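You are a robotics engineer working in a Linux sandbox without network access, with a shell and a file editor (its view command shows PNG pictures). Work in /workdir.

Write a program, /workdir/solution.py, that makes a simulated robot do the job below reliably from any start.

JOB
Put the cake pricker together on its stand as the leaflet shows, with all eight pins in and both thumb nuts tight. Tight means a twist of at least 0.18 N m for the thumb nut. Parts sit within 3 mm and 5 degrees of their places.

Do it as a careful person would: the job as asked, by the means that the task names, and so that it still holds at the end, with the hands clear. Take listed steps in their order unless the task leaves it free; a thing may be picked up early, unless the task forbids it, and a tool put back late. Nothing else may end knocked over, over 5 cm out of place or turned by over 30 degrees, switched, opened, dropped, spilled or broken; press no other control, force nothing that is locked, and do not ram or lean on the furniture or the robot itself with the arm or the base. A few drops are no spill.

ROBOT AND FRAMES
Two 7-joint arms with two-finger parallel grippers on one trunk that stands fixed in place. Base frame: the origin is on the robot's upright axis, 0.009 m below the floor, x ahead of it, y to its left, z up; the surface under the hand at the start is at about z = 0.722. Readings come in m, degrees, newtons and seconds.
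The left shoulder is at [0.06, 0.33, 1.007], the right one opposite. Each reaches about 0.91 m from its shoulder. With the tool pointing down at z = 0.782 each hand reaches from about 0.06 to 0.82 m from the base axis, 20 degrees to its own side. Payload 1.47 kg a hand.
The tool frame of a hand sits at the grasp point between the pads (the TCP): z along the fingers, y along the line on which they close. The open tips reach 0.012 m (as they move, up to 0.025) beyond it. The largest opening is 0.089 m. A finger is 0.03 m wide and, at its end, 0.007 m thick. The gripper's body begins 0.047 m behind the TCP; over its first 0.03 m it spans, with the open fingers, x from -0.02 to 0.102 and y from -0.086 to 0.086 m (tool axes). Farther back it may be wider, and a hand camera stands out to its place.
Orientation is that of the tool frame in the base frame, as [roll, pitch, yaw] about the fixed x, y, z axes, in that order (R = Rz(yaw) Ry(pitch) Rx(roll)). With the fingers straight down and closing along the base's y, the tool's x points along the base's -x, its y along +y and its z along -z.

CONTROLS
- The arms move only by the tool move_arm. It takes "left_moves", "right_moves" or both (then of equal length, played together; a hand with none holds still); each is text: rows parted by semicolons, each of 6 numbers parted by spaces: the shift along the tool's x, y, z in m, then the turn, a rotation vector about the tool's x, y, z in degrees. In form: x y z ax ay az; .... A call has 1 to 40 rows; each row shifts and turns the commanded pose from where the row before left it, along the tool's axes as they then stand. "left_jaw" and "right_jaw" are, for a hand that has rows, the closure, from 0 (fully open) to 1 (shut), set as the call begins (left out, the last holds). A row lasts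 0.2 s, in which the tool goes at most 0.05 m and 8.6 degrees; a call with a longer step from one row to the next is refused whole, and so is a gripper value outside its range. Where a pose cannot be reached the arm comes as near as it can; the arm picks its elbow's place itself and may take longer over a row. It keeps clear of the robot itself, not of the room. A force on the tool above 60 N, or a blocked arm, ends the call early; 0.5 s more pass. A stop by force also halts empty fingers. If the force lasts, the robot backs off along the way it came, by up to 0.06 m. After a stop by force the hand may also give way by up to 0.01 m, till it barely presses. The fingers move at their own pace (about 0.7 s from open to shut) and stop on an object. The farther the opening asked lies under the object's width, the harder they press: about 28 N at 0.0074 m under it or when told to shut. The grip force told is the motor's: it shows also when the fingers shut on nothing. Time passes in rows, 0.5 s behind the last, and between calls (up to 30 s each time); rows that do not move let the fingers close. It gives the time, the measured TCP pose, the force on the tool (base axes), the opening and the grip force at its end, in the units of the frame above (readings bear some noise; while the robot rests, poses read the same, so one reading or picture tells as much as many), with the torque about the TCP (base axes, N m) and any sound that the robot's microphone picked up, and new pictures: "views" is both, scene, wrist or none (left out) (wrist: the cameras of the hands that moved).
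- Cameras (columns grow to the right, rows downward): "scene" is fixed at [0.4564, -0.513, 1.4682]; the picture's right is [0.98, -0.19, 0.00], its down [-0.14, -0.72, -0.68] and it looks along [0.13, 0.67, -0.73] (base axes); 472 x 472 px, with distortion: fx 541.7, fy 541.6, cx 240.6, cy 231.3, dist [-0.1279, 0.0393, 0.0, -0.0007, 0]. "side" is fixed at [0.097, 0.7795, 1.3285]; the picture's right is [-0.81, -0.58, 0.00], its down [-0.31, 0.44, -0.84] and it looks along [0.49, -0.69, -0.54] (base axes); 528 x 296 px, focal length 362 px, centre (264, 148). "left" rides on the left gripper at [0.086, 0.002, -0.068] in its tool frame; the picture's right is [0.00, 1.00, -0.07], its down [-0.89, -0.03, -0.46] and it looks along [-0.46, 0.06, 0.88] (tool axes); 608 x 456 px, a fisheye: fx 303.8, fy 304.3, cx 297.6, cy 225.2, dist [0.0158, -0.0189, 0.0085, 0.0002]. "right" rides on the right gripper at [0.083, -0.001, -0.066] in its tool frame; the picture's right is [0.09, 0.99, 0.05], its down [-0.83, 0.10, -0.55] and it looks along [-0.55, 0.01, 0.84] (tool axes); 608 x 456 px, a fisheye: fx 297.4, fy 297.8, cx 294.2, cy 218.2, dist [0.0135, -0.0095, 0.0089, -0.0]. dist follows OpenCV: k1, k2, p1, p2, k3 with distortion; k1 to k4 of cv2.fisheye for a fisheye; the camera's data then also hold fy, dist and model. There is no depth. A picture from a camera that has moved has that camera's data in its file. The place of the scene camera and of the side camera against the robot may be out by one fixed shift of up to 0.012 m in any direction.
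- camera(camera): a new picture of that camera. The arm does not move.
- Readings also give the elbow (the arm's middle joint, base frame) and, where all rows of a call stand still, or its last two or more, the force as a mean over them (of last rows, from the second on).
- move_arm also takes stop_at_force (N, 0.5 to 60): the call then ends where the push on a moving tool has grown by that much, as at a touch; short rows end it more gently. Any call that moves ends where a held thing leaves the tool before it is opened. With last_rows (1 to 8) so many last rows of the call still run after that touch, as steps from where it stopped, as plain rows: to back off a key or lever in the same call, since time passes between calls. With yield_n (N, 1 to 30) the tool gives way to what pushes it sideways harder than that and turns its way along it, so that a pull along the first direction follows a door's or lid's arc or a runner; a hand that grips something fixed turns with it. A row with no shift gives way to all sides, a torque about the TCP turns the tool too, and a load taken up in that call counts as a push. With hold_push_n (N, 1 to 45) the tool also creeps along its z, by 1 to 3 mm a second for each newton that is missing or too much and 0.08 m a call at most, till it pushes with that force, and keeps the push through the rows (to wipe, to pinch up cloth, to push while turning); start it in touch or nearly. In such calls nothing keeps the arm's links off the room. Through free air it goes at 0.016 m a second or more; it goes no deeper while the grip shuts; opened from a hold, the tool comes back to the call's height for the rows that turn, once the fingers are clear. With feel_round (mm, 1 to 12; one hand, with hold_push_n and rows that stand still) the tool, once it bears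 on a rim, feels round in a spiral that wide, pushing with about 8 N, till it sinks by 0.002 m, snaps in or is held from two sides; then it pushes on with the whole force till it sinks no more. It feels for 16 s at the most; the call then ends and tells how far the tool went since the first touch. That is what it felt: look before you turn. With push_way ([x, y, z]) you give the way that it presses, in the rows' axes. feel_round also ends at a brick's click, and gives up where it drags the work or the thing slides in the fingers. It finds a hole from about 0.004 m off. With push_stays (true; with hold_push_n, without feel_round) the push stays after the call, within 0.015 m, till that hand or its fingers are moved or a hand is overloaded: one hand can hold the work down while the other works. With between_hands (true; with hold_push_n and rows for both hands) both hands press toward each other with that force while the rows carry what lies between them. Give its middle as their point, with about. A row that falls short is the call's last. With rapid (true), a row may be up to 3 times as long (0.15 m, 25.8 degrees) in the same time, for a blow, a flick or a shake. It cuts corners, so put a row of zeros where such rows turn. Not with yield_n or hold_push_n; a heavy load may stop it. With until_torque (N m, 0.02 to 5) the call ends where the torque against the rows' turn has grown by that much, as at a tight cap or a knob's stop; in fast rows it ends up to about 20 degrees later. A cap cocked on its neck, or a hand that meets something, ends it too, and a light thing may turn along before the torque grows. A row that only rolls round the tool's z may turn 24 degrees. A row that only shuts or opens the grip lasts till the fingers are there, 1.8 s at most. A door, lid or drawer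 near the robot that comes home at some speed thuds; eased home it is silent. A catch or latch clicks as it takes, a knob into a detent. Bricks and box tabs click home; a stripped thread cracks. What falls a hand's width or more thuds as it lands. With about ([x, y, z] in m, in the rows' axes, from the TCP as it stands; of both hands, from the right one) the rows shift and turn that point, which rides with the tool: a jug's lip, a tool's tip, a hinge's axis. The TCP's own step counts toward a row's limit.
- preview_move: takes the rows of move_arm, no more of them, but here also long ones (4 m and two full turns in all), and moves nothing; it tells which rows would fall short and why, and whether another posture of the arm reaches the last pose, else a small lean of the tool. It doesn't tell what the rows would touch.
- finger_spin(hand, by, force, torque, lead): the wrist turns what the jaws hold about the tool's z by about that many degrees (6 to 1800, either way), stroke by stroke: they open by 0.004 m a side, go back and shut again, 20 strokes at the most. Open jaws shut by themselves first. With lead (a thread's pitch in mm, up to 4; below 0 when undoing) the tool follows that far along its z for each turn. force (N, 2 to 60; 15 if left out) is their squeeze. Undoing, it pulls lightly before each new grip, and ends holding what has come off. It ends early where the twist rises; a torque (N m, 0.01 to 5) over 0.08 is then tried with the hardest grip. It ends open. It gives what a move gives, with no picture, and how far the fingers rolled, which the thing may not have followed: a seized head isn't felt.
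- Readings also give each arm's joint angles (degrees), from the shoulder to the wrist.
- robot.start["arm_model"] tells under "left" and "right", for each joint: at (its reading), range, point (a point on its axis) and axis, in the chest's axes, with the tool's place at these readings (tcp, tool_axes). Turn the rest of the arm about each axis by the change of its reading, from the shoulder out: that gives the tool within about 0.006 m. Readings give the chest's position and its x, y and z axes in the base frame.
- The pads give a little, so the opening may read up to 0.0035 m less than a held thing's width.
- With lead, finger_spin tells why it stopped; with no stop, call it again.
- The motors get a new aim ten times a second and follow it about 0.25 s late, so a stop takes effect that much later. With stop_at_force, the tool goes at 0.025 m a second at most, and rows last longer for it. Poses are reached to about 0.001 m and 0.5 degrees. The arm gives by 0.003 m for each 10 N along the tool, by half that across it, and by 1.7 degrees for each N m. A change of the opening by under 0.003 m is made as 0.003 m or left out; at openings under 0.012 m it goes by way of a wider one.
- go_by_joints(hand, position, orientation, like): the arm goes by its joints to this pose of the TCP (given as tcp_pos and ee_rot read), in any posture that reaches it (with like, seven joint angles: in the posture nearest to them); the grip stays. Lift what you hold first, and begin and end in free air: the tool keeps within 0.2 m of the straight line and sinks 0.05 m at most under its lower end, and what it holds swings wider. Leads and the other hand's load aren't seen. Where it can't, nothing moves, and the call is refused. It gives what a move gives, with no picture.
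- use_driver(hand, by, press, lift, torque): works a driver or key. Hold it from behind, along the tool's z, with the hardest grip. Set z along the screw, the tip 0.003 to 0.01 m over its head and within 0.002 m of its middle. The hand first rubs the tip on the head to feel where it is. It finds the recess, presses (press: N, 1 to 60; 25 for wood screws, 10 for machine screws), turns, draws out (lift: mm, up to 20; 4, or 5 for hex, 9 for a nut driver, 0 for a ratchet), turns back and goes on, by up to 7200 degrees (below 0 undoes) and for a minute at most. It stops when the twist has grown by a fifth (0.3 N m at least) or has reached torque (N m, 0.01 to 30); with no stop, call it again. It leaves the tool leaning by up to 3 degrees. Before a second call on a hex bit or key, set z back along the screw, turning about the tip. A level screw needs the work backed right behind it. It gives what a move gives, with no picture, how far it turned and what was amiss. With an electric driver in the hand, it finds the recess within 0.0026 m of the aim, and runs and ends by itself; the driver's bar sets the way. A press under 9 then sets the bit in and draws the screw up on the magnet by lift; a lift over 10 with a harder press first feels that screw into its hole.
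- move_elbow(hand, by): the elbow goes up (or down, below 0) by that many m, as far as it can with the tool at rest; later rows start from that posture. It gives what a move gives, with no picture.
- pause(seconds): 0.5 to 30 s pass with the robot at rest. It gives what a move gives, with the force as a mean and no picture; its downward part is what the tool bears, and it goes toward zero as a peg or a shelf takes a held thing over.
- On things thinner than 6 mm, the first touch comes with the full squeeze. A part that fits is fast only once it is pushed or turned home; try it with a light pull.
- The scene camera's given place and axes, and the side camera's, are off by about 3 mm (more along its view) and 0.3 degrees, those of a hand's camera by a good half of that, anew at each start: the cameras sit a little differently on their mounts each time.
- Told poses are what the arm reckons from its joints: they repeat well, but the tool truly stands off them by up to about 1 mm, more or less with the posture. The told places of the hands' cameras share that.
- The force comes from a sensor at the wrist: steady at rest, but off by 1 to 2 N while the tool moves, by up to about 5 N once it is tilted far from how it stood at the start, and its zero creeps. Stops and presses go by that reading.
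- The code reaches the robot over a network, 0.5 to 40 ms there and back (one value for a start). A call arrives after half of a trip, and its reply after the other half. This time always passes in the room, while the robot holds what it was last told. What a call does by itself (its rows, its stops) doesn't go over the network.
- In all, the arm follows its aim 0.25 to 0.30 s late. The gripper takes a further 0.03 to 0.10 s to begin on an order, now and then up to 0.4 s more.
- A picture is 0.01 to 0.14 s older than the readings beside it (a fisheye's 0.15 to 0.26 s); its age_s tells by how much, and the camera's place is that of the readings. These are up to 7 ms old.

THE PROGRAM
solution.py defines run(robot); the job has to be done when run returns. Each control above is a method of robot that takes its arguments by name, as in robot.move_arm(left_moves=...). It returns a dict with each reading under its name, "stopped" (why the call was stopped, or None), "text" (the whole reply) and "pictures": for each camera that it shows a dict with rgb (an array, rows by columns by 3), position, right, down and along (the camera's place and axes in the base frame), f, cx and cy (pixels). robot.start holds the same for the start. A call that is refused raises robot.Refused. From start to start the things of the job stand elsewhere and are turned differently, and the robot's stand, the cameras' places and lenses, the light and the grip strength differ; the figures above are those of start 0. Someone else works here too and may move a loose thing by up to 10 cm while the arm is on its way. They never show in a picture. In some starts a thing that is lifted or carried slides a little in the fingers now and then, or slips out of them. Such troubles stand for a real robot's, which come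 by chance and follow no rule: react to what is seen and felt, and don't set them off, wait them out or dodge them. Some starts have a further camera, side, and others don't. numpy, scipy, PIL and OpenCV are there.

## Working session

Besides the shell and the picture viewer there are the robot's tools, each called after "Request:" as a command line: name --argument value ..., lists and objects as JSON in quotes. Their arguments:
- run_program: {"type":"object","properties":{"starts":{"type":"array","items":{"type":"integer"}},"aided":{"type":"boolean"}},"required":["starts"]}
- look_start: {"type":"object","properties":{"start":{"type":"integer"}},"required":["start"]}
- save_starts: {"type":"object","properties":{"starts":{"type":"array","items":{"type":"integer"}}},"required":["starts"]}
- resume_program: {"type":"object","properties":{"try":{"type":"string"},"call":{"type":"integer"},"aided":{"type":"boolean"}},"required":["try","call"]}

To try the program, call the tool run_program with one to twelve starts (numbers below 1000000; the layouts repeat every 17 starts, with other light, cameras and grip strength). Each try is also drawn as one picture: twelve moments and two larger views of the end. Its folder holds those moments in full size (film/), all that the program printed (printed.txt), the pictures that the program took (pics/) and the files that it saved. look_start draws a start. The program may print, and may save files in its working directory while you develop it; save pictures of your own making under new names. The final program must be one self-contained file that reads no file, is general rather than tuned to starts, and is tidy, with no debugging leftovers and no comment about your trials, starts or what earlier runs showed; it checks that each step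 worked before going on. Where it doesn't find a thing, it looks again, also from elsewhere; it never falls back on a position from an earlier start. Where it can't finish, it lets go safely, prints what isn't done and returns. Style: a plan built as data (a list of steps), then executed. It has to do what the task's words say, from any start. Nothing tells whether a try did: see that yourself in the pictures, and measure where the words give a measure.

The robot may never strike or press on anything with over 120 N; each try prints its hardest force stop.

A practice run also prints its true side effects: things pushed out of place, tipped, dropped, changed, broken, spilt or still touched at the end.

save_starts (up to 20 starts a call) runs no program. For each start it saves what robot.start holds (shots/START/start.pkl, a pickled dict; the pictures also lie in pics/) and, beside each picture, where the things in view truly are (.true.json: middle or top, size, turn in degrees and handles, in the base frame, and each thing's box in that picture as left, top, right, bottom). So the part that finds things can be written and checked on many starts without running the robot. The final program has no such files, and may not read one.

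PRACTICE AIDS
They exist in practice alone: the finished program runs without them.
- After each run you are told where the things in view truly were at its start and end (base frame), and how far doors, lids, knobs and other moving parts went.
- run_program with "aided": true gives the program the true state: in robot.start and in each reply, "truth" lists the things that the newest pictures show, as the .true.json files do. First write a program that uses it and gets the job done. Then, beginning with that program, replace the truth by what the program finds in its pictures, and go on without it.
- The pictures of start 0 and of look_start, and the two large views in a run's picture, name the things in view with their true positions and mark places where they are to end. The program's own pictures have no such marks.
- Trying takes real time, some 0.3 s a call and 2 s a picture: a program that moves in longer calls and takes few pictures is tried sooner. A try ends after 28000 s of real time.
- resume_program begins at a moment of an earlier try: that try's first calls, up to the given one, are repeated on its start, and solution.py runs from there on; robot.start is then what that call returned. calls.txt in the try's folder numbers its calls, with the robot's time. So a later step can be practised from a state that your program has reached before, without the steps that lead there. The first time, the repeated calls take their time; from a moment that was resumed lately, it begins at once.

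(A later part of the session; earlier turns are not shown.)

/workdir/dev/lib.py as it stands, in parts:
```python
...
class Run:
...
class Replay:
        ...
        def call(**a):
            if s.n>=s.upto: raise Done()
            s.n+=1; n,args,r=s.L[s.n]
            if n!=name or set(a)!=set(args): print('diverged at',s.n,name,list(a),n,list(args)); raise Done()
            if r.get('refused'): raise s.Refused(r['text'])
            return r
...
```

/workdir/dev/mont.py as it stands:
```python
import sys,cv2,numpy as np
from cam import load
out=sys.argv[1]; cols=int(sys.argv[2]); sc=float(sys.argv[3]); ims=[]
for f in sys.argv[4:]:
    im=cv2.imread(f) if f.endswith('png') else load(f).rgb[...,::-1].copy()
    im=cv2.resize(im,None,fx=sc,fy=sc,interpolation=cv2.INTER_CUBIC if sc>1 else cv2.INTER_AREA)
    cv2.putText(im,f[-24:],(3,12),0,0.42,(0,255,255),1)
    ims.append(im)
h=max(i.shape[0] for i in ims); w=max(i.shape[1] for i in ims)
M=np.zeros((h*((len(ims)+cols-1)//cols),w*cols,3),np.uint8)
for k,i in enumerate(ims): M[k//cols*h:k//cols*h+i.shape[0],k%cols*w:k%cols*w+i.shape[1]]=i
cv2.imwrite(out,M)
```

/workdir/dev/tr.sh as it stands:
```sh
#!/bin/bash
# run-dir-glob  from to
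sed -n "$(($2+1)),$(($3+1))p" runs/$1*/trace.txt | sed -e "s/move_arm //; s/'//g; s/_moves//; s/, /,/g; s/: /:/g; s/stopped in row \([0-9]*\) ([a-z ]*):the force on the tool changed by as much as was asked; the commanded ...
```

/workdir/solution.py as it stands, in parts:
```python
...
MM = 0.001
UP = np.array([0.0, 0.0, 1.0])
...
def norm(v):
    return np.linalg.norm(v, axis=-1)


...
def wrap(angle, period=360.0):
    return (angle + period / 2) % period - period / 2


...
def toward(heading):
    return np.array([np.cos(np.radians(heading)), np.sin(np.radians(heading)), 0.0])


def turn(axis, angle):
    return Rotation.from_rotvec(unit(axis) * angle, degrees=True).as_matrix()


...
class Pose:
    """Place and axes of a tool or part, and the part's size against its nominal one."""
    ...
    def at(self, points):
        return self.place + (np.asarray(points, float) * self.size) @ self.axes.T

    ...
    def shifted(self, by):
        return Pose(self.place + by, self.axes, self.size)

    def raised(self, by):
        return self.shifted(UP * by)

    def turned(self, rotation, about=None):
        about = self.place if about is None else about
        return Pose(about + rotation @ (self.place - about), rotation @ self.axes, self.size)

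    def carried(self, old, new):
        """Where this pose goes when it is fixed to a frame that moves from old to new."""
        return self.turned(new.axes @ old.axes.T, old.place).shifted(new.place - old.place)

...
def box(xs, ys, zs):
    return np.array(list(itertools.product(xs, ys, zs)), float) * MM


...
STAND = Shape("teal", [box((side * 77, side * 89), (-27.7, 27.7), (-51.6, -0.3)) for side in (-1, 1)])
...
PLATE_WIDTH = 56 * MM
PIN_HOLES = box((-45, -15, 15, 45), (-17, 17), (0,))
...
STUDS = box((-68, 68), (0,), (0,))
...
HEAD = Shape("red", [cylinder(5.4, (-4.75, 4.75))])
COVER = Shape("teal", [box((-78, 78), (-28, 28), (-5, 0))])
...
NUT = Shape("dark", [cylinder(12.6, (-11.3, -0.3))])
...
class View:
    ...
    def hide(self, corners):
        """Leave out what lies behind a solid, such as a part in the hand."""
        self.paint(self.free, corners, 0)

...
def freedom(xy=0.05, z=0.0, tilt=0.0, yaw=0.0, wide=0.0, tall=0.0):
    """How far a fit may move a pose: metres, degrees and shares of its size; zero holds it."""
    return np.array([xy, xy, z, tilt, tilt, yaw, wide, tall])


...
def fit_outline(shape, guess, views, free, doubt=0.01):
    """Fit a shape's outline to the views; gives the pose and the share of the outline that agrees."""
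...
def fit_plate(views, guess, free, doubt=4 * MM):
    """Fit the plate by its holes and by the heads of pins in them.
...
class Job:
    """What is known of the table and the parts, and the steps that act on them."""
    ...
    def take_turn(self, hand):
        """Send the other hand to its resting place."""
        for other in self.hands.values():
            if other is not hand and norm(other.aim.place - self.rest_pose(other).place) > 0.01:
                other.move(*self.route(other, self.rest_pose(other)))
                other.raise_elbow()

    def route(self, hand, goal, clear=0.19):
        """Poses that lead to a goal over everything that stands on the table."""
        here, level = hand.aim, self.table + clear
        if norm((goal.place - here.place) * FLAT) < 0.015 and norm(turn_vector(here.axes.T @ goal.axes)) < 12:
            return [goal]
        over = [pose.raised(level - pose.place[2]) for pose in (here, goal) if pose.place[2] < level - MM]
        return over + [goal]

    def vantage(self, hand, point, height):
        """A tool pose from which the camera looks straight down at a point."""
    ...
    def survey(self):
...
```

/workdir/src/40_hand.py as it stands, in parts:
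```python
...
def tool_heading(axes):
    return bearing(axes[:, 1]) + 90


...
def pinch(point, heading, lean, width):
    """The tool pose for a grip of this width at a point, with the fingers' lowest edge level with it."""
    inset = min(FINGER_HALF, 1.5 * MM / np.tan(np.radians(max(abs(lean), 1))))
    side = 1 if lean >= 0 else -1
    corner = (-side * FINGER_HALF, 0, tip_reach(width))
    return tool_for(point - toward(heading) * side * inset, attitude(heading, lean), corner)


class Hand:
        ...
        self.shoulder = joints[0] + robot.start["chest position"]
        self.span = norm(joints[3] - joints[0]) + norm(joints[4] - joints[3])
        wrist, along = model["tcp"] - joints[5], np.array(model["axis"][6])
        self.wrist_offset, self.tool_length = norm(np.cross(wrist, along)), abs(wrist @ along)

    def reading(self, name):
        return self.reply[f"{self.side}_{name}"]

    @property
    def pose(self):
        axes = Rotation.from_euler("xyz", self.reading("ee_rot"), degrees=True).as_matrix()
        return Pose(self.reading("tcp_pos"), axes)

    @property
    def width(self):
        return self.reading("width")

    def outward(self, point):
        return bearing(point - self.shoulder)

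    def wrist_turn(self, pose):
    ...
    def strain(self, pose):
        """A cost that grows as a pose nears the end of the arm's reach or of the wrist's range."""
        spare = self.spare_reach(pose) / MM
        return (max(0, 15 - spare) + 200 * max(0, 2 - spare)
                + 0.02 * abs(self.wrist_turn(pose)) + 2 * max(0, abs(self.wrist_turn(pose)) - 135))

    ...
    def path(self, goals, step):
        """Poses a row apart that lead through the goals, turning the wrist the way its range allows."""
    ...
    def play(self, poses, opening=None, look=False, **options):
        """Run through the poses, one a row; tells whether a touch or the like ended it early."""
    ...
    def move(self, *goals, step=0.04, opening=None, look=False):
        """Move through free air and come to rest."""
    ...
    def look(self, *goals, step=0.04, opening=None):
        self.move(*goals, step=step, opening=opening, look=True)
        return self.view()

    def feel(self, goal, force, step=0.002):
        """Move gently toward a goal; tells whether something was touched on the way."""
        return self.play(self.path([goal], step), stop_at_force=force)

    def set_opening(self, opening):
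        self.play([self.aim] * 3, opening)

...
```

View /tmp/m.png

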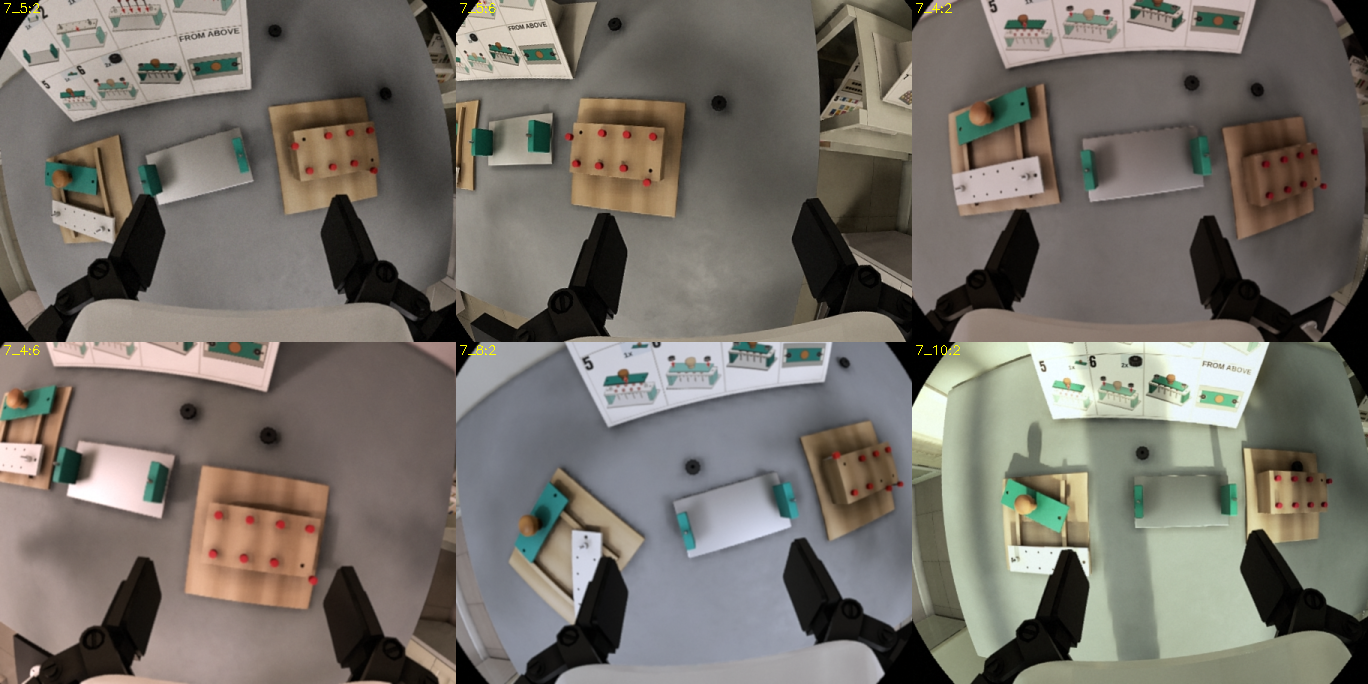

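```bash
cd /workdir && head -9 runs/009*/printed.txt; dev/tr.sh 009 10 18 200; python3 dev/mont.py /tmp/m.png 3 0.75 9_0:14 9_0:15 9_0:18 9_0:19 9_0:24 9_0:25
```

```text
plate [569.4 443.5 751.9] yaw 101.38 tilt 0.05 call 10
{0, 1, 2, 3, 4, 5, 6, 7}
False
exp [622.9 136.8 845.8] yaw -1.72 tilt 0.19 call 14
held [622.8 136.9 845.1] yaw -1.52 tilt 0.25 call 14
{0, 1, 2, 3, 4, 5, 6, 7}
stand [662.7 136.2 778.5] yaw 87.85 tilt 0.00 call 14
stand0 [663.1 136.2 778.4] yaw 88.11 tilt 0.00 call 14
0.5380116959064327
10 {left:25,left_jaw:0.222,V} 37.1 [0.5697,0.4444,0.8281] [180.0,0.4,101.2] [-0.1,0.1,0.2] [-0.02,-0.01,0.0] 0.0687 0.1 [26,27,-42,114,24,48,72]  
11 {left:3} 38.4 [0.5692,0.4441,0.7836] [180.0,0.3,101.2] [0.0,0.0,0.2] [0.01,-0.01,0.0] 0.0687 0.0 [24,32,-38,115,29,43,69]  
12 {left:8,saf:4} 40.5 [0.5693,0.4441,0.7686] [180.0,0.3,101.2] [-0.1,0.0,0.2] [0.0,-0.02,0.0] 0.0687 0.0 [23,33,-37,115,31,41,68]  
13 {left:3,left_jaw:1.0} 41.9 [0.5692,0.4438,0.7688] [179.8,0.0,101.5] [0.1,0.0,0.0] [0.06,0.02,-0.01] 0.0556 28.0 [23,33,-37,115,30,41,68]  
14 {left:21,V} 46.6 [0.6232,0.1369,0.8627] [179.9,0.1,-1.6] [-0.1,-0.2,-0.6] [0.03,-0.01,0.01] 0.0556 27.8 [35,31,-20,94,12,57,10]  
15 {left:15,V} 50.3 [0.6632,0.1362,0.8224] [179.9,0.3,-92.0] [-0.2,-0.1,-0.7] [0.02,-0.04,0.0] 0.0556 27.9 [20,41,-3,83,2,56,-75]  
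16 {left:12,saf:5} 53.2 [0.6634,0.1359,0.8026] [179.9,0.1,-92.0] [-0.6,0.3,2.6] [-0.19,-0.02,-0.07] 0.0556 27.7 [20,42,-3,84,2,54,-75]  
17 {left:3,left_jaw:0.222} 54.6 [0.6628,0.136,0.8004] [179.9,0.1,-92.0] [-0.1,-0.1,0.1] [0.01,-0.03,0.0] 0.0692 0.0 [20,42,-3,84,2,54,-75]  
18 {left:19,left_jaw:0.73,V} 59.0 [0.6083,0.1543,0.8454] [179.9,-20.0,-17.7] [0.7,0.0,-0.6] [-0.01,0.06,-0.01] 0.0244 0.0 [30,19,-12,122,10,20,-7]  
```

View /tmp/m.png

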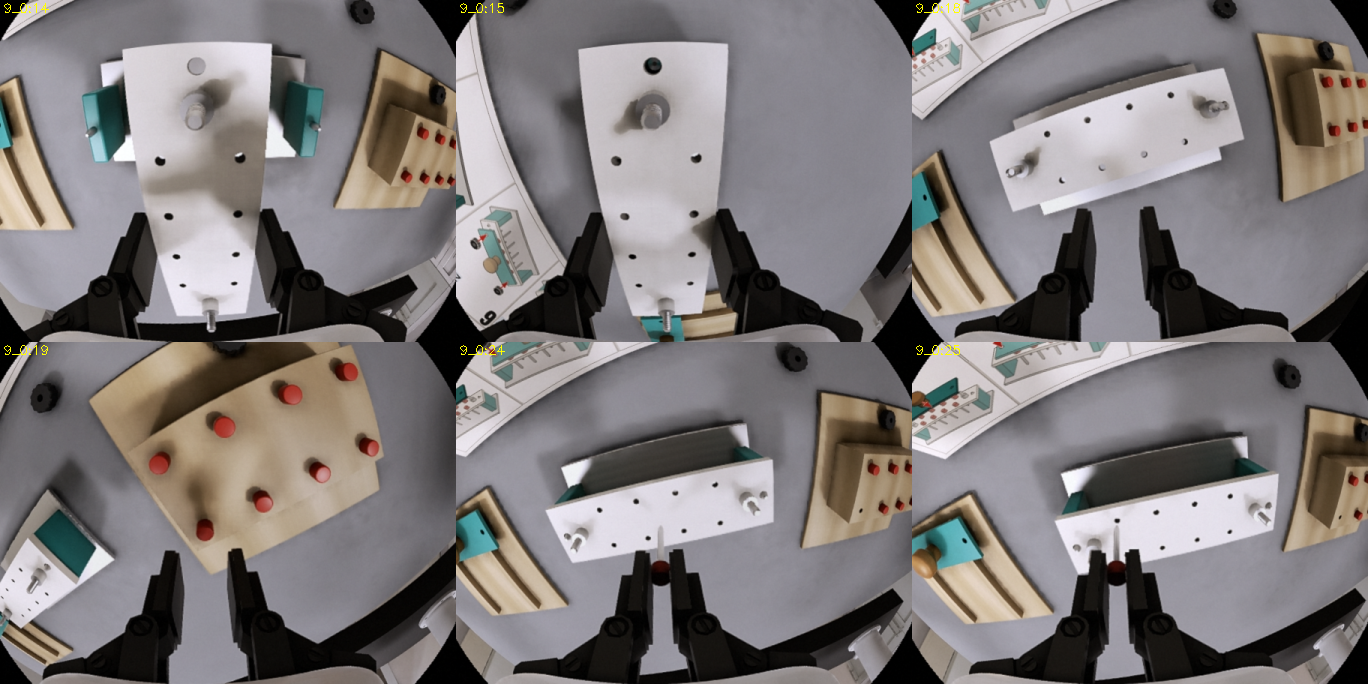

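```bash
cd /workdir && python3 - <<'E'
p='src/40_hand.py'; s=open(p).read()
old=s[s.index("    def feel("):s.index("    def set_opening")]
new='''    def feel(self, goal, force, step=0.002):
        """Move gently toward a goal; tells whether something was touched on the way."""
        before = self.force
        return self.play(self.path([goal] * 3, step), stop_at_force=force) or norm(self.force - before) > force

'''
s=s.replace(old,new)
s=s.replace('''    def outward(self''','''    @property
    def force(self):
        return np.array(self.reading("contact_force"))

    def outward(self''')
open(p,'w').write(s)
E
cat > dev/e6.py <<'E'


def show(n,p): print(n,np.round(p.place*1000,1),'yaw %.2f tilt %.2f'%(p.heading,p.tilt),'call',_LOG._n)
def run(robot):
    j=Job(robot); j.survey(); L=j.hands['left']; s,_,h=j.size; O=Pose([0,0,0]); loose=freedom(0.01,0.01,5,5); level=freedom(0.01,0.001,0,5)
    def best(part,goal,grips):
        opts=[]
        for g in grips:
            for G in (goal,goal.turned(turn(UP,180))):
                a,b=g.carried(O,part),g.carried(O,G)
                opts.append((L.strain(a)+L.strain(a.raised(0.08))+L.strain(b.raised(0.05))+0.3*(180-g.tilt),g,G))
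        return min(opts,key=lambda o:o[0])[1:]
    w=PLATE_WIDTH*s
    g,G=best(j.plate,j.stand.raised(8*MM*h),[pinch(-UP*6*MM*h,a,l,w) for a in(0,180) for l in(0,10,20,30)])
    v=L.look(*j.route(L,g.carried(O,j.plate).raised(0.06)),opening=w+0.014)
    P,e,f=fit_plate([v],j.plate,loose)
    L.move(g.carried(O,P).raised(0.015)); L.feel(g.carried(O,P),4); L.set_opening(0)
    held=P; at=L.pose
    X=G.turned(turn(UP,-90*np.sign(wrap(tool_heading(g.carried(O,G).axes)))))
    v=L.look(*j.route(L,g.carried(O,X).shifted([-0.04,0,0.06])))
    P,e,f=fit_plate([v],held.carried(at,L.pose),loose)
    v.hide(P.at(box((-94,94),(-30,30),(-8,0))))
    S,q=fit_outline(STAND,j.stand,[v],freedom(0.005,0.001,0,2),0.005)
    T=L.pose.carried(P,G.carried(j.stand,S))
    L.move(T.raised(0.025),T.raised(0.018)); print(L.feel(T.raised(-0.005),5),(L.pose.place-T.place)*1000)
    L.move(T,opening=w+0.014); L.set_opening(w+0.014)
    over=lambda H,l=0:pinch(G.place+UP*0.06*h,H.outward(G.place),l,0.011)
    v=L.look(*j.route(L,over(L)))
    j.plate,e,f=fit_plate([v],G,loose); show('placed',j.plate); print(e); j.plate,e,f=fit_plate([v],G,level)
    order=np.argsort(-j.plate.at(PIN_HOLES)[:,0])
    pins=sorted(j.pins,key=lambda p:-p.place[1])
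    for k,(pin,n) in enumerate(zip(pins,order)):
        opts=[]; hole=j.plate.at(PIN_HOLES[n])
        for H in j.hands.values():
            for l in range(0,45,5):
                a=pinch(pin.place+UP*0.07,H.outward(pin.place),l,0.011); b=pinch(hole+UP*0.08,H.outward(hole),l,0.011)
                opts.append((H.strain(a)+H.strain(b)+l,H,l))
        _,H,l=min(opts,key=lambda o:o[0]); j.take_turn(H)
        a=lambda p:pinch(p.place-UP*(5*h-1.2)*MM,H.outward(p.place),l,0.011)
        v=H.look(*j.route(H,a(pin).raised(0.03).shifted(-0.01*toward(H.outward(pin.place)))),opening=0.024)
        p2,q=fit_outline(HEAD,pin,[v],freedom(0.005),0.004); print('pin',k,H.side,l,np.round((p2.place-pin.place)*1000,1),round(q,2),_LOG._n)
        H.move(a(p2).raised(0.014)); t=H.feel(a(p2),3); H.set_opening(0)
        H.move(H.aim.raised(0.06),step=0.015)
        v=H.look(*j.route(H,over(H,l))); j.plate,e,f=fit_plate([v],j.plate,level); show('   plate',j.plate); hole=j.plate.at(PIN_HOLES[n])
        b=pinch(hole+UP*1.2*MM,H.outward(hole),l,0.011)
        H.look(b.raised(0.08),b.raised(0.054*h)); n=_LOG._n
        D=(0.012,0.027)[k%2]
        t2=H.feel(b.raised(D),3,0.003); print('   ',len(e),f,t,t2,np.round((H.pose.place-b.place)*1000,1),H.width,n)
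        for d in (2,-2,4,-4):
            if t2 and H.pose.place[2]-b.place[2]>0.035:
                c=b.shifted(d*MM*toward(H.outward(hole))); H.move(H.aim.raised(0.003),c.raised(0.052*h)); t2=H.feel(c.raised(D),3,0.003); print('   peck',d,t2,np.round((H.pose.place-b.place)*1000,1))
        H.set_opening(0.018); H.move(H.aim.raised(0.04))
    j.take_turn(L)
    v=L.look(*j.route(L,over(L)),opening=0.05)
    j.plate,e,f=fit_plate([v],j.plate,level); show('filled',j.plate); print(e,f)
    g,G=best(j.cover,j.plate.raised(15*MM*h),[pinch(UP*15*MM*h,a,l,0.034) for a in(90,-90) for l in(0,10,20,30)])
    v=L.look(*j.route(L,g.carried(O,j.cover).raised(0.06)),opening=0.06)
    P,q=fit_outline(COVER,j.cover,[v],loose); show('cover',P); print(q)
    L.move(g.carried(O,P).raised(0.035)); print(L.feel(g.carried(O,P),4,0.004)); L.set_opening(0)
    held=P; at=L.pose
    v=L.look(*j.route(L,g.carried(O,G).shifted([-0.06,0,0.03])))
    P,q=fit_outline(COVER,held.carried(at,L.pose),[v],loose,0.005); show('exp',held.carried(at,L.pose)); show('held',P); print(q)
    T=L.pose.carried(P,G)
    L.look(T.raised(0.025),T.raised(0.018)); print(L.feel(T.raised(-0.004),5),(L.pose.place-T.place)*1000)
    L.move(L.pose.raised(0.0005)); L.set_opening(0.05)
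    v=L.look(*j.route(L,j.vantage(L,G.place,0.18)),opening=0.04)
    j.cover,q=fit_outline(COVER,G,[v],loose,0.005); show('cover on',j.cover); print(q)
    print(j.size,j.table,[n.place for n in j.nuts])
E
cat src/*.py dev/e6.py dev/shim.py > solution.py
```

```text
(no output)
```

Request:
run_program --starts '[0]'

```text
start 0: the program ran to its end; ended at 258 s after 114 calls; force stops 0; side effects: none; picture: runs/010_start0/film.png
truly, at the start (base frame, m): pricker stand middle [0.663, 0.136, 0.756], turned -92.0 degrees; pin plate middle [0.57, 0.444, 0.759], turned -79.0 degrees; pricker pin middle [0.657, -0.078, 0.759], turned -112.0 degrees; pricker pin middle [0.651, -0.117, 0.759], turned -154.0 degrees; pricker pin middle [0.646, -0.156, 0.759], turned 66.0 degrees; pricker pin middle [0.64, -0.196, 0.759], turned -154.0 degrees; pricker pin middle [0.608, -0.071, 0.759], turned -34.0 degrees; pricker pin middle [0.603, -0.11, 0.759], turned -162.0 degrees; pricker pin middle [0.597, -0.149, 0.759], turned 38.0 degrees; pricker pin middle [0.591, -0.189, 0.759], turned -157.0 degrees; pricker cover middle [0.679, 0.432, 0.765], turned 92.0 degrees; thumb nut middle [0.766, -0.02, 0.729], turned 30.0 degrees; thumb nut middle [0.697, -0.158, 0.737], turned 77.0 degrees; plate board middle [0.616, 0.437, 0.733], turned -86.0 degrees; pin board middle [0.619, -0.133, 0.75], turned -98.0 degrees
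truly, at the end (base frame, m): pricker stand middle [0.663, 0.137, 0.756], turned -92.0 degrees; pin plate middle [0.663, 0.137, 0.793], turned 88.0 degrees; pricker pin middle [0.647, 0.152, 0.767], turned 85.0 degrees; pricker pin middle [0.648, 0.182, 0.767], turned 40.0 degrees; pricker pin middle [0.645, 0.123, 0.767], turned -134.0 degrees; pricker cover middle [0.663, 0.137, 0.816], turned 88.0 degrees; thumb nut middle [0.766, -0.02, 0.729], turned 30.0 degrees; thumb nut middle [0.696, -0.158, 0.737], turned 77.0 degrees; pricker leaflet middle [0.893, 0.149, 0.842], turned -84.0 degrees; pin board middle [0.619, -0.132, 0.75], turned -98.0 degrees; plate board middle [0.616, 0.437, 0.733], turned -86.0 degrees
True [ 0.67251415  0.18719752 -1.16712459]
placed [663.2 137.1 785.1] yaw -92.30 tilt 0.71 call 19
{0, 1, 2, 3, 4, 5, 6, 7}
pin 0 left 0 [-0.2  0.9  0. ] 1.0 20
   plate [663.1 137.  785. ] yaw -92.28 tilt 0.00 call 25
    8 set() False False [-0.2  0.2 11.5] 0.0108 26
pin 1 left 5 [ 0.3 -0.2  0. ] 1.0 30
   plate [663.1 137.  785.2] yaw -92.39 tilt 0.00 call 35
    7 set() False False [-0.4  0.2 26.2] 0.0104 36
pin 2 left 0 [-0.4  0.4  0. ] 1.0 40
   plate [663.1 137.2 785. ] yaw -92.40 tilt 0.00 call 45
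    6 {3} False False [-0.5 -0.1 10.4] 0.0108 46
pin 3 left 10 [ 0.6 -0.3  0. ] 1.0 50
   plate [662.5 136.7 784.8] yaw -92.63 tilt 0.00 call 55
    2 {3, 5} False False [-0.5  0.9 25.6] 0.0108 56
pin 4 left 5 [-0.5  1.2  0. ] 1.0 60
   plate [662.6 136.5 784.8] yaw -92.13 tilt 0.00 call 65
    4 {3, 5, 7} False False [-0.5  0.6 10.7] 0.0108 66
pin 5 left 15 [-0.1 -0.5  0. ] 1.0 70
   plate [662.7 136.7 784.8] yaw -92.25 tilt 0.00 call 75
    1 {3, 5, 7} False False [-1.3  0.7 25.2] 0.0104 76
pin 6 right 10 [0.6 0.1 0. ] 1.0 82
   plate [662.6 137.8 785.3] yaw -92.00 tilt 0.00 call 87
    0 {0, 1, 2, 3, 5, 7} False False [-1.4  0.  15.2] 0.0108 88
pin 7 right 5 [1.2 0.6 0. ] 1.0 92
   plate [662.5 137.9 785.7] yaw -91.88 tilt 0.00 call 97
    1 {0, 1, 2, 3, 4, 5, 7} False False [-2.3  1.  29.6] 0.0104 98
filled [662.6 137.4 785.5] yaw -90.77 tilt 0.00 call 104
set() {0, 2, 3, 4, 5, 6, 7}
cover [677.5 427.9 743.3] yaw 91.94 tilt 4.89 call 105
0.525
False
exp [601.7 137.5 829.1] yaw 89.17 tilt 0.14 call 109
held [603.2 137.9 834.9] yaw 89.27 tilt 4.99 call 109
0.8514851485148515
True [-0.70952347  0.18643792 14.19478433]
cover on [663.5 136.5 799.3] yaw 88.13 tilt 0.42 call 114
1.0
[0.98675752 0.98675752 0.94481767] 0.7232286625920945 [array([ 0.76676891, -0.01944507,  0.73659188]), array([ 0.6971504 , -0.15714574,  0.74422506])]
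```

```bash
cd /workdir; dev/tr.sh 010 107 113 200; python3 dev/mont.py /tmp/m.png 3 0.75 10_0:75 10_0:104 10_0:105 10_0:109 10_0:110 10_0:114
```

```text
107 {left:11,saf:4} 244.3 [0.6798,0.4282,0.7806] [-179.7,4.8,2.2] [0.1,0.2,0.1] [-0.03,0.02,0.01] 0.0596 0.1 [-7,47,-3,79,1,59,-7]  
108 {left:3,left_jaw:1.0} 245.9 [0.6798,0.4285,0.7809] [-179.7,4.8,2.2] [-0.2,0.1,0.6] [0.03,-0.03,0.03] 0.0372 27.6 [-7,47,-3,79,1,59,-7]  
109 {left:16,V} 249.7 [0.6009,0.1382,0.8667] [179.9,0.0,-0.6] [0.3,0.1,-1.0] [-0.02,0.05,0.0] 0.0372 28.0 [16,26,5,100,-2,55,20]  
110 {left:5,V} 251.2 [0.6621,0.1381,0.8482] [-179.9,4.8,-0.7] [0.1,0.1,-1.0] [-0.02,0.02,0.0] 0.0372 27.9 [14,42,4,75,-2,67,18]  
111 {left:14,saf:5} 252.7 [0.6624,0.1376,0.8458] [-179.5,4.7,-0.6] [0.4,-0.1,0.0] [0.0,0.0,0.0] 0.0372 28.2 [15,43,4,75,-2,67,18] TOUCH5 ["TOUCH5"]
112 {left:2} 253.7 [0.6624,0.1379,0.8467] [-179.5,4.7,-0.6] [0.2,0.1,-0.8] [-0.02,0.01,0.01] 0.0372 27.6 [15,42,4,75,-2,67,18]  
113 {left:3,left_jaw:0.438} 255.0 [0.6625,0.1379,0.8467] [-179.5,5.2,-0.6] [0.3,0.3,0.2] [-0.03,0.03,0.01] 0.05 0.0 [15,43,4,74,-2,68,18]  
```

View /tmp/m.png

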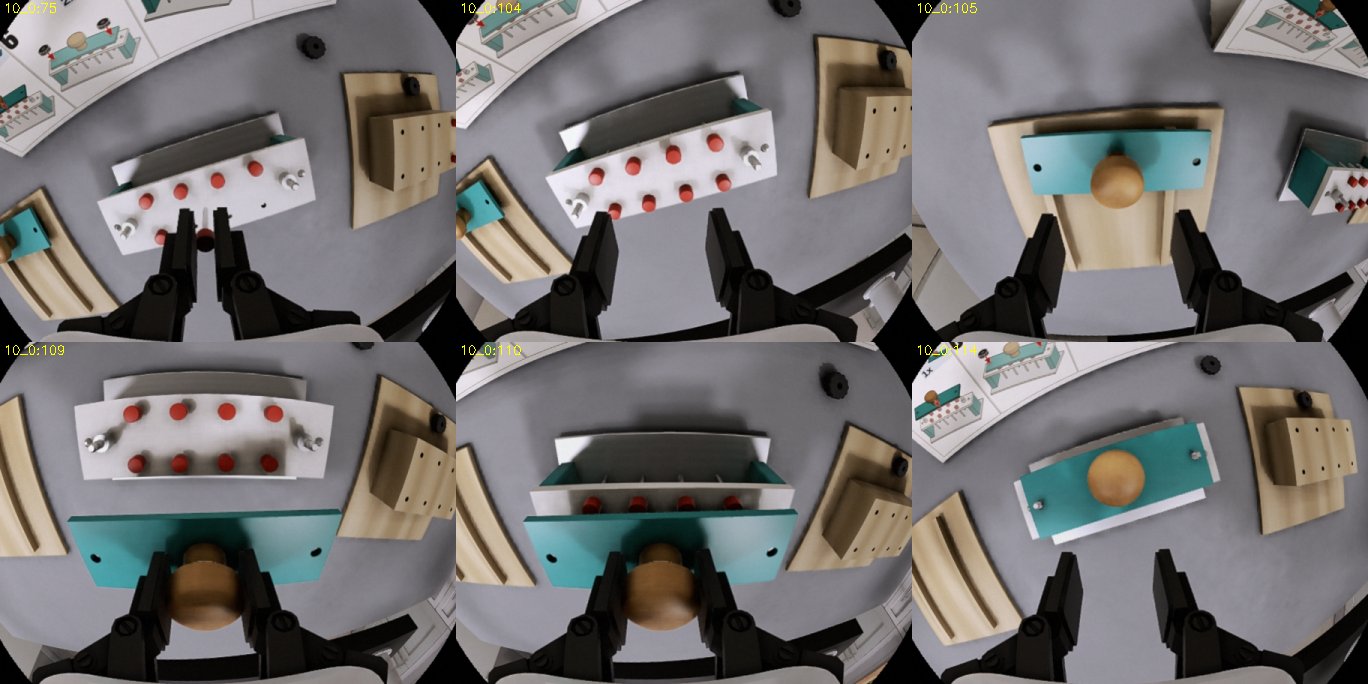

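```bash
cd /workdir && cat > dev/mkres.py <<'E'
import sys; sys.path.insert(0,'/workdir/dev')
from lib import *
R=Run(sys.argv[1]); st=R.L[0][2]
print('ARM=',json.loads(json.dumps(st['arm_model'],default=lambda a:np.array(a).tolist())))
print('CAL=',{h:[a.tolist() for a in c] for h,c in R.cal.items()})
E
python3 dev/mkres.py 10_0 > dev/res10.py
cat > dev/e7.py <<'E'


def show(n,p): print(n,np.round(p.place*1000,1),'yaw %.2f tilt %.2f'%(p.heading,p.tilt),'call',_LOG._n)
def run(robot):
    import os
    print('arm_model' in robot.start, os.getcwd(), os.path.exists('/workdir/runs/010_start0/log.pkl'))
    robot.start.setdefault('arm_model',ARM)
    j=Job(robot); L=j.hands['left']
    for k,H in j.hands.items(): H.mount,H.gains=np.array(CAL[k][0]),np.array(CAL[k][1],np.float32)
    j.size=np.array([0.9868,0.9868,0.9448]); j.table=0.7232; s,_,h=j.size
    j.cover=Pose([.6635,.1365,.7993],turn(UP,88.13),j.size)
    nut=Pose([0.7668,-0.0194,0.7366],None,j.size); l=25
    a=lambda p,l:pinch(p-UP*11*h*MM,L.outward(p),l,0.026)
    v=L.look(*j.route(L,a(nut.place,l).raised(0.05)),opening=0.045)
    nut,q=fit_outline(NUT,nut,[v],freedom(0.005),0.004); show('nut',nut); print(q)
    L.move(a(nut.place,l).raised(0.016)); print(L.feel(a(nut.place,l),3)); L.set_opening(0); at=L.pose
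    stud=j.cover.at(STUDS)[0]
    v=L.look(*j.route(L,a(j.cover.place+UP*0.075,l).shifted([-0.04,0,0])))
    j.cover,q=fit_outline(COVER,j.cover,[v],freedom(0.005,0.001,0,3),0.004); show('cover',j.cover); print(q)
    stud=j.cover.at(STUDS)[0]; top=stud+UP*25*h*MM
    L.look(a(top,l).raised(0.05),a(top,l).raised(0.006)); print(L.feel(a(top,l).raised(-0.008),3,0.001),(L.pose.place-a(top,l).place)*1000)
    L.look(); L.set_opening(0.04); L.move(L.aim.raised(0.03))
    v=L.look(a(top,0).raised(0.03))
    n2,q=fit_outline(NUT,Pose(top,None,j.size),[v],freedom(0.001,0.005),0.004); show('on stud',n2); print(q,top)
    L.look(a(top-UP*0.002,0),step=0.01)
    for k in range(4):
        r=L.call('finger_spin',hand='left',by=1080,force=15,torque=0.25,lead=1.0); print(r['text'][:0])
        L.aim=L.pose; L.look()
    v=L.look(*j.route(L,j.vantage(L,j.cover.place,0.18)),opening=0.05)
E
cat src/*.py dev/res10.py dev/e7.py dev/shim.py > solution.py
```

```text
(no output)
```

Request:
resume_program --try "010_start0" --call 114

```text
start 0: the program ran to its end; ended at 460 s after 21 calls; force stops 0; side effects: none; picture: runs/011_start0/film.png
truly, at the start (base frame, m): pricker stand middle [0.663, 0.136, 0.756], turned -92.0 degrees; pin plate middle [0.57, 0.444, 0.759], turned -79.0 degrees; pricker pin middle [0.657, -0.078, 0.759], turned -112.0 degrees; pricker pin middle [0.651, -0.117, 0.759], turned -154.0 degrees; pricker pin middle [0.646, -0.156, 0.759], turned 66.0 degrees; pricker pin middle [0.64, -0.196, 0.759], turned -154.0 degrees; pricker pin middle [0.608, -0.071, 0.759], turned -34.0 degrees; pricker pin middle [0.603, -0.11, 0.759], turned -162.0 degrees; pricker pin middle [0.597, -0.149, 0.759], turned 38.0 degrees; pricker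 pin middle [0.591, -0.189, 0.759], turned -157.0 degrees; pricker cover middle [0.679, 0.432, 0.765], turned 92.0 degrees; thumb nut middle [0.766, -0.02, 0.729], turned 30.0 degrees; thumb nut middle [0.697, -0.158, 0.737], turned 77.0 degrees; plate board middle [0.616, 0.437, 0.733], turned -86.0 degrees; pin board middle [0.619, -0.133, 0.75], turned -98.0 degrees
truly, at the end (base frame, m): pricker stand middle [0.663, 0.138, 0.756], turned -93.0 degrees; pin plate middle [0.663, 0.137, 0.793], turned 87.0 degrees; pricker cover middle [0.663, 0.136, 0.816], turned 87.0 degrees; thumb nut middle [0.66, 0.07, 0.807], turned -122.0 degrees; thumb nut middle [0.696, -0.158, 0.737], turned 77.0 degrees; pricker leaflet middle [0.893, 0.149, 0.842], turned -84.0 degrees; pin board middle [0.619, -0.132, 0.75], turned -98.0 degrees; plate board middle [0.616, 0.437, 0.733], turned -86.0 degrees
True /workdir/runs/011_start0 True
nut [766.9 -20.2 736.6] yaw 0.00 tilt 0.00 call 1
0.5531914893617021
False
cover [663.7 136.9 799.9] yaw 88.12 tilt 0.00 call 5
1.0
True [-0.39465097 -0.38012047 -3.8483874 ]
on stud [661.7  69.7 821. ] yaw 0.00 tilt 0.00 call 11
0.543859649122807 [0.66148562 0.06985425 0.82356666]
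```

```bash
cd /workdir; dev/tr.sh 011 7 20 520; python3 dev/mont.py /tmp/m.png 3 0.75 11_0:1 11_0:5 11_0:8 11_0:11 11_0:12 11_0:21
```

```text
7 {left:17,saf:3} 274.8 [0.6608,0.0696,0.8386] [-179.7,-24.8,-23.7] [1.0,-0.7,0.3] [-0.05,0.12,-0.04] 0.0252 28.3 [18,31,6,107,-9,18,6] TOUCH15 ["TOUCH15"]
8 {left:2,V} 275.8 [0.6608,0.0697,0.8386] [-179.7,-24.8,-23.7] [0.9,-2.2,-0.3] [-0.05,0.1,-0.02] 0.0252 27.8 [17,31,6,107,-9,18,6]  
9 {left:3,left_jaw:0.551} 277.1 [0.6611,0.0704,0.8387] [-179.7,-24.8,-23.2] [1.0,0.4,-0.5] [-0.07,0.09,-0.04] 0.04 0.0 [18,31,6,107,-9,18,7]  
10 {left:2} 278.1 [0.6612,0.0706,0.8688] [-179.7,-24.9,-23.2] [0.9,0.3,-0.5] [-0.05,0.08,-0.03] 0.04 0.1 [17,28,7,106,-8,21,6]  
11 {left:6,V} 279.8 [0.6614,0.0704,0.868] [179.7,-0.2,-23.2] [0.3,0.2,-0.1] [-0.02,0.04,0.0] 0.04 0.0 [18,42,8,73,-6,65,3]  
12 {left:6,V} 281.7 [0.6612,0.071,0.8362] [179.7,-0.2,-23.2] [0.4,0.2,0.2] [-0.03,0.05,0.01] 0.04 0.0 [18,44,8,75,-6,61,3]  
13 finger_spin {hand:left,by:1080,force:15,torque:0.25,lead:1.0} 344.7 [0.6602,0.0707,0.8333] [179.9,-0.5,156.5] [0.2,-0.1,-0.1] [0.02,0.03,0.01] 0.0379 0.1 [0,51,37,73,-30,66,-165]  [fingers rolled:1080.0,strokes:7]
14 {left:2,V} 345.6 [0.6602,0.0707,0.8332] [179.9,-0.5,156.5] [0.3,-0.2,-0.2] [0.03,0.05,0.01] 0.0379 0.1 [0,51,37,73,-30,66,-165]  
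15 finger_spin {hand:left,by:1080,force:15,torque:0.25,lead:1.0} 404.9 [0.6591,0.0701,0.8311] [179.1,0.0,166.2] [0.2,0.0,-0.2] [0.0,0.03,0.02] 0.036 0.0 [1,50,34,74,-29,65,-155]  [fingers rolled:890.0,strokes:6]
16 {left:2,V} 405.9 [0.6591,0.0701,0.8312] [179.1,0.0,166.2] [0.2,0.0,-0.1] [0.01,0.02,0.02] 0.036 0.1 [1,50,34,74,-29,65,-155]  
17 finger_spin {hand:left,by:1080,force:15,torque:0.25,lead:1.0} 441.0 [0.66,0.0699,0.8315] [179.9,1.0,-138.8] [0.0,0.1,-0.1] [-0.01,0.0,0.01] 0.036 0.0 [7,47,25,75,-21,62,-104] the twist at the wrist rose to the torque asked for [fingers rolled:323.0,strokes:4,stopped:the twist at the wrist rose to the torque asked for]
18 {left:2,V} 442.0 [0.66,0.0699,0.8315] [179.9,1.0,-138.8] [0.4,0.0,-0.2] [0.0,0.05,0.01] 0.036 0.0 [7,47,25,75,-21,62,-104]  
19 finger_spin {hand:left,by:1080,force:15,torque:0.25,lead:1.0} 453.5 [0.6599,0.0701,0.8313] [179.9,1.1,-143.9] [-0.1,0.1,-0.2] [-0.01,-0.01,0.01] 0.036 0.1 [6,47,26,76,-22,62,-109] the twist at the wrist rose to the torque asked for [fingers rolled:1.0,strokes:2,stopped:the twist at the wrist rose to the torque asked for]
20 {left:2,V} 454.5 [0.6599,0.0701,0.8312] [179.9,1.1,-143.9] [-0.2,0.1,-0.3] [-0.01,-0.02,0.01] 0.036 0.0 [6,47,26,76,-22,62,-109]  
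```

View /tmp/m.png

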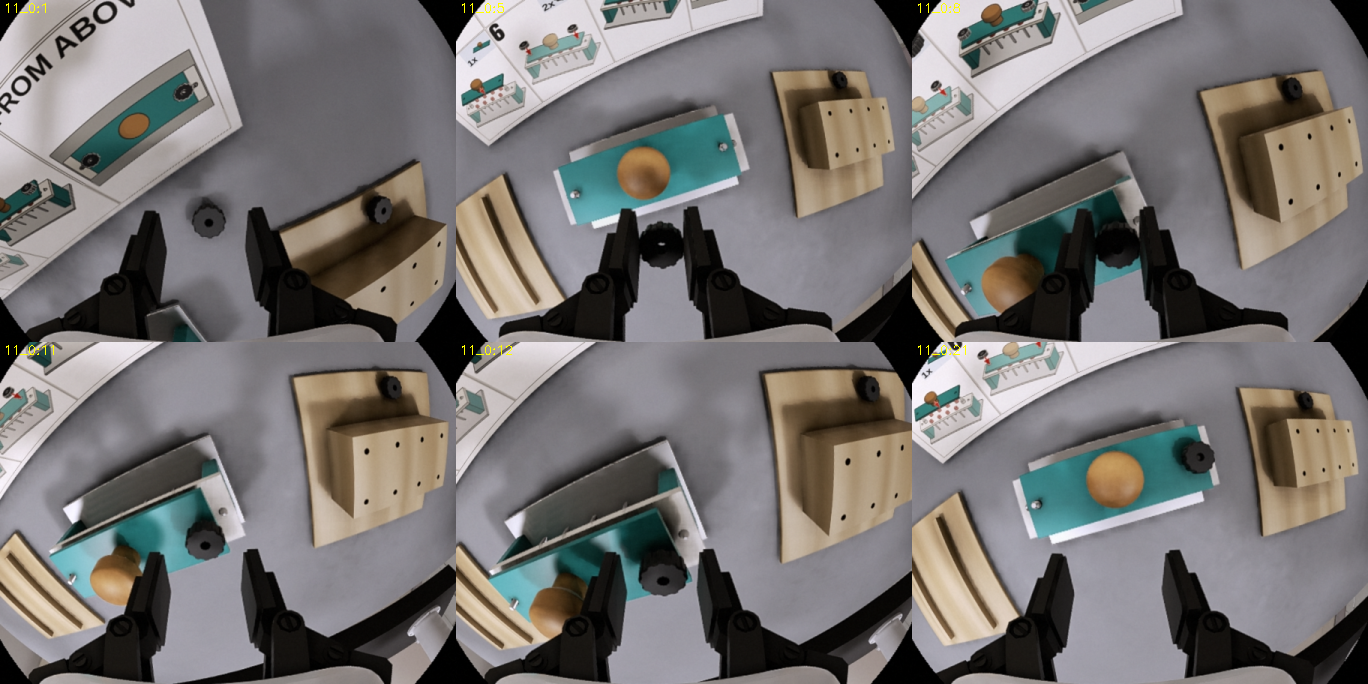

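```bash
cd /workdir && ls -l --time-style=full-iso runs/010_start0 runs/011_start0 | awk '{print $7,$9}'; ls -l --time-style=full-iso runs/011_start0/pics | awk '{print $7,$9}' | grep png
cat > dev/e8.py <<'E'


def show(n,p): print(n,np.round(p.place*1000,1),'yaw %.2f tilt %.2f'%(p.heading,p.tilt),'call',_LOG._n)
def run(robot):
    j=Job(robot); L=j.hands['left']
    for k,H in j.hands.items(): H.mount,H.gains=np.array(CAL[k][0]),np.array(CAL[k][1],np.float32)
    j.size=np.array([0.9868,0.9868,0.9448]); j.table=0.7232; s,_,h=j.size
    j.cover=Pose([.6637,.1369,.7999],turn(UP,88.13),j.size)
    nut=Pose([0.7668,-0.0202,0.7366],None,j.size); l=25
    a=lambda p,l:pinch(p-UP*11*h*MM,L.outward(p),l,0.026)
    L.move(*j.route(L,a(nut.place,l).raised(0.016)),opening=0.045); print(L.feel(a(nut.place,l),3)); L.set_opening(0); at=L.pose
    stud=j.cover.at(STUDS)[1]; top=stud+UP*25*h*MM+np.array([0.0015,0,0])
    L.move(*j.route(L,a(top,l).raised(0.006))); print(L.feel(a(top,l).raised(-0.008),5,0.001),(L.pose.place-a(top,l).place)*1000)
    L.set_opening(0.04); L.move(L.aim.raised(0.03))
    top=stud+UP*22*h*MM
    v=L.look(a(top,0).raised(0.03))
    L.move(a(top,0),step=0.01)
    for k in range(4):
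        r=L.call('finger_spin',hand='left',by=1800,force=15,torque=0.07,lead=1.0)
        if r['stopped']: break
    L.aim=L.pose; L.move(a(stud+UP*15*h*MM,0).raised(0.03)); v=L.look(); show('c',fit_outline(COVER,j.cover,[v],freedom(0.005,0.001,0,3),0.004)[0])
    L.move(a(stud+UP*15*h*MM,0),step=0.01); L.set_opening(0)
    for k in range(16):
        L.play(L.path([L.aim.turned(turn(UP,-6))]*3,0.01))
        if abs(L.reading('wrist_torque')[2])>0.45: break
    L.play(L.path([L.aim.turned(turn(UP,1))]*3,0.01));L.set_opening(0.04)
    v=L.look(L.aim.raised(0.03)); show('c',fit_outline(COVER,j.cover,[v],freedom(0.02,0.001,0,10),0.01)[0])
    r=L.call('go_by_joints',hand='left',position=[0.55,0.25,0.95],orientation=[180,0,0],like=L.reading('joint angles')); L.aim=L.pose
    L.move(L.aim.raised(0.01))
E
cat src/*.py dev/res10.py dev/e8.py dev/shim.py > solution.py
```

```text
 
 
00:00:00.000000000 calls.txt
14:26:39.950587803 film
00:00:00.000000000 film.png
14:26:30.106587443 log.pkl
14:26:30.090198423 pics
14:26:30.130587444 printed.txt
14:21:56.132641722 solution.py
14:26:30.106587443 trace.txt
 
 
 
00:00:00.000000000 calls.txt
14:49:33.378638001 film
00:00:00.000000000 film.png
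14:49:21.302637559 log.pkl
14:49:21.286395463 pics
14:49:15.682347027 printed.txt
14:39:53.393777572 solution.py
14:49:21.302637559 trace.txt
00:00:00.000000000 145_left.png
00:00:00.000000000 146_left.png
00:00:00.000000000 151_left.png
00:00:00.000000000 152_left.png
00:00:00.000000000 155_left.png
00:00:00.000000000 158_left.png
00:00:00.000000000 159_left.png
00:00:00.000000000 162_left.png
00:00:00.000000000 165_left.png
00:00:00.000000000 168_left.png
00:00:00.000000000 170_left.png
00:00:00.000000000 171_left.png
```

Request:
resume_program --try "010_start0" --call 114

```text
start 0: the program crashed; ended at 282 s after 13 calls; force stops 0; side effects: sp nut0 is still touched; picture: runs/012_start0/film.png
truly, at the start (base frame, m): pricker stand middle [0.663, 0.136, 0.756], turned -92.0 degrees; pin plate middle [0.57, 0.444, 0.759], turned -79.0 degrees; pricker pin middle [0.657, -0.078, 0.759], turned -112.0 degrees; pricker pin middle [0.651, -0.117, 0.759], turned -154.0 degrees; pricker pin middle [0.646, -0.156, 0.759], turned 66.0 degrees; pricker pin middle [0.64, -0.196, 0.759], turned -154.0 degrees; pricker pin middle [0.608, -0.071, 0.759], turned -34.0 degrees; pricker pin middle [0.603, -0.11, 0.759], turned -162.0 degrees; pricker pin middle [0.597, -0.149, 0.759], turned 38.0 degrees; pricker pin middle [0.591, -0.189, 0.759], turned -157.0 degrees; pricker cover middle [0.679, 0.432, 0.765], turned 92.0 degrees; thumb nut middle [0.766, -0.02, 0.729], turned 30.0 degrees; thumb nut middle [0.697, -0.158, 0.737], turned 77.0 degrees; plate board middle [0.616, 0.437, 0.733], turned -86.0 degrees; pin board middle [0.619, -0.133, 0.75], turned -98.0 degrees
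truly, at the end (base frame, m): pricker stand middle [0.663, 0.137, 0.756], turned -92.0 degrees; pin plate middle [0.663, 0.136, 0.793], turned 88.0 degrees; pricker pin middle [0.647, 0.152, 0.767], turned 85.0 degrees; pricker pin middle [0.645, 0.092, 0.767], turned -137.0 degrees; pricker pin middle [0.648, 0.181, 0.767], turned 40.0 degrees; pricker pin middle [0.645, 0.122, 0.767], turned -134.0 degrees; pricker cover middle [0.671, 0.14, 0.829], turned 90.0 degrees; thumb nut middle [0.686, 0.208, 0.807], turned 137.0 degrees; thumb nut middle [0.696, -0.158, 0.737], turned 77.0 degrees; pricker leaflet middle [0.893, 0.149, 0.842], turned -84.0 degrees; plate board middle [0.616, 0.437, 0.733], turned -86.0 degrees; pin board middle [0.619, -0.132, 0.75], turned -98.0 degrees
False
True [-0.17926964  0.36888626 -1.30172536]
c [663.4 136.7 800. ] yaw 87.63 tilt 0.00 call 12
Traceback (most recent call last):
  File "solution.py", line 896, in run
    _run(_LOG)
    ~~~~^^^^^^
  File "solution.py", line 846, in run
    L.move(a(stud+UP*15*h*MM,0),step=0.01); L.set_opening(0)
    ~~~~~~^^^^^^^^^^^^^^^^^^^^^^^^^^^^^^^^
  File "solution.py", line 720, in move
    raise Setback(f"the {self.side} hand did not reach its pose")
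<run_path>.Setback: the left hand did not reach its pose
```

```bash
cd /workdir; dev/tr.sh 012 5 40 330
```

```text
5 {left:17,saf:5} 271.8 [0.6669,0.2044,0.8411] [-180.0,-24.9,-11.7] [0.8,0.3,0.1] [-0.04,0.06,-0.02] 0.0252 28.2 [8,25,3,116,-4,14,3] TOUCH14 ["TOUCH14"]
6 {left:3,left_jaw:0.551} 273.1 [0.6658,0.2044,0.8411] [-180.0,-24.9,-11.7] [0.9,0.3,-0.4] [-0.03,0.08,-0.02] 0.04 0.1 [8,25,3,116,-4,14,3]  
7 {left:2} 274.1 [0.666,0.2045,0.8715] [-180.0,-24.9,-11.7] [0.9,0.4,-0.7] [-0.05,0.06,-0.03] 0.04 0.1 [8,21,4,116,-4,18,3]  
8 {left:6,V} 275.8 [0.6654,0.2036,0.8653] [-179.8,0.0,-11.6] [0.3,0.2,0.1] [-0.02,0.03,0.0] 0.04 0.0 [8,34,4,86,-3,60,2]  
9 {left:5} 277.4 [0.6657,0.2051,0.837] [-179.6,-0.1,-11.5] [0.0,1.9,2.7] [0.1,-0.04,0.05] 0.0405 0.6 [9,36,4,88,-3,56,2]  
10 finger_spin {hand:left,by:1800,force:15,torque:0.07,lead:1.0} 278.8 [0.6676,0.2044,0.8471] [-179.5,-0.7,-11.8] [-0.5,-0.4,2.2] [-0.01,0.03,0.0] 0.0 18.4 [9,35,4,88,-4,56,2] the grip shut on nothing [fingers rolled:0.0,strokes:0,stopped:the grip shut on nothing]
11 {left:2} 279.8 [0.666,0.2042,0.8579] [-180.0,-0.1,-11.8] [0.3,0.1,-0.1] [-0.01,0.04,0.0] 0.0 19.2 [8,35,4,87,-3,58,2]  
12 {left:2,V} 280.7 [0.6662,0.2042,0.8581] [-180.0,-0.2,-11.8] [0.3,-0.1,0.1] [0.01,0.04,0.01] 0.0 18.8 [8,35,4,87,-3,58,2]  
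13 {left:5} 282.3 [0.6726,0.2074,0.8435] [-179.5,-1.5,-11.3] [0.0,4.2,18.4] [0.1,-0.2,0.11] 0.0 22.3 [8,36,4,88,-3,55,2]  
```

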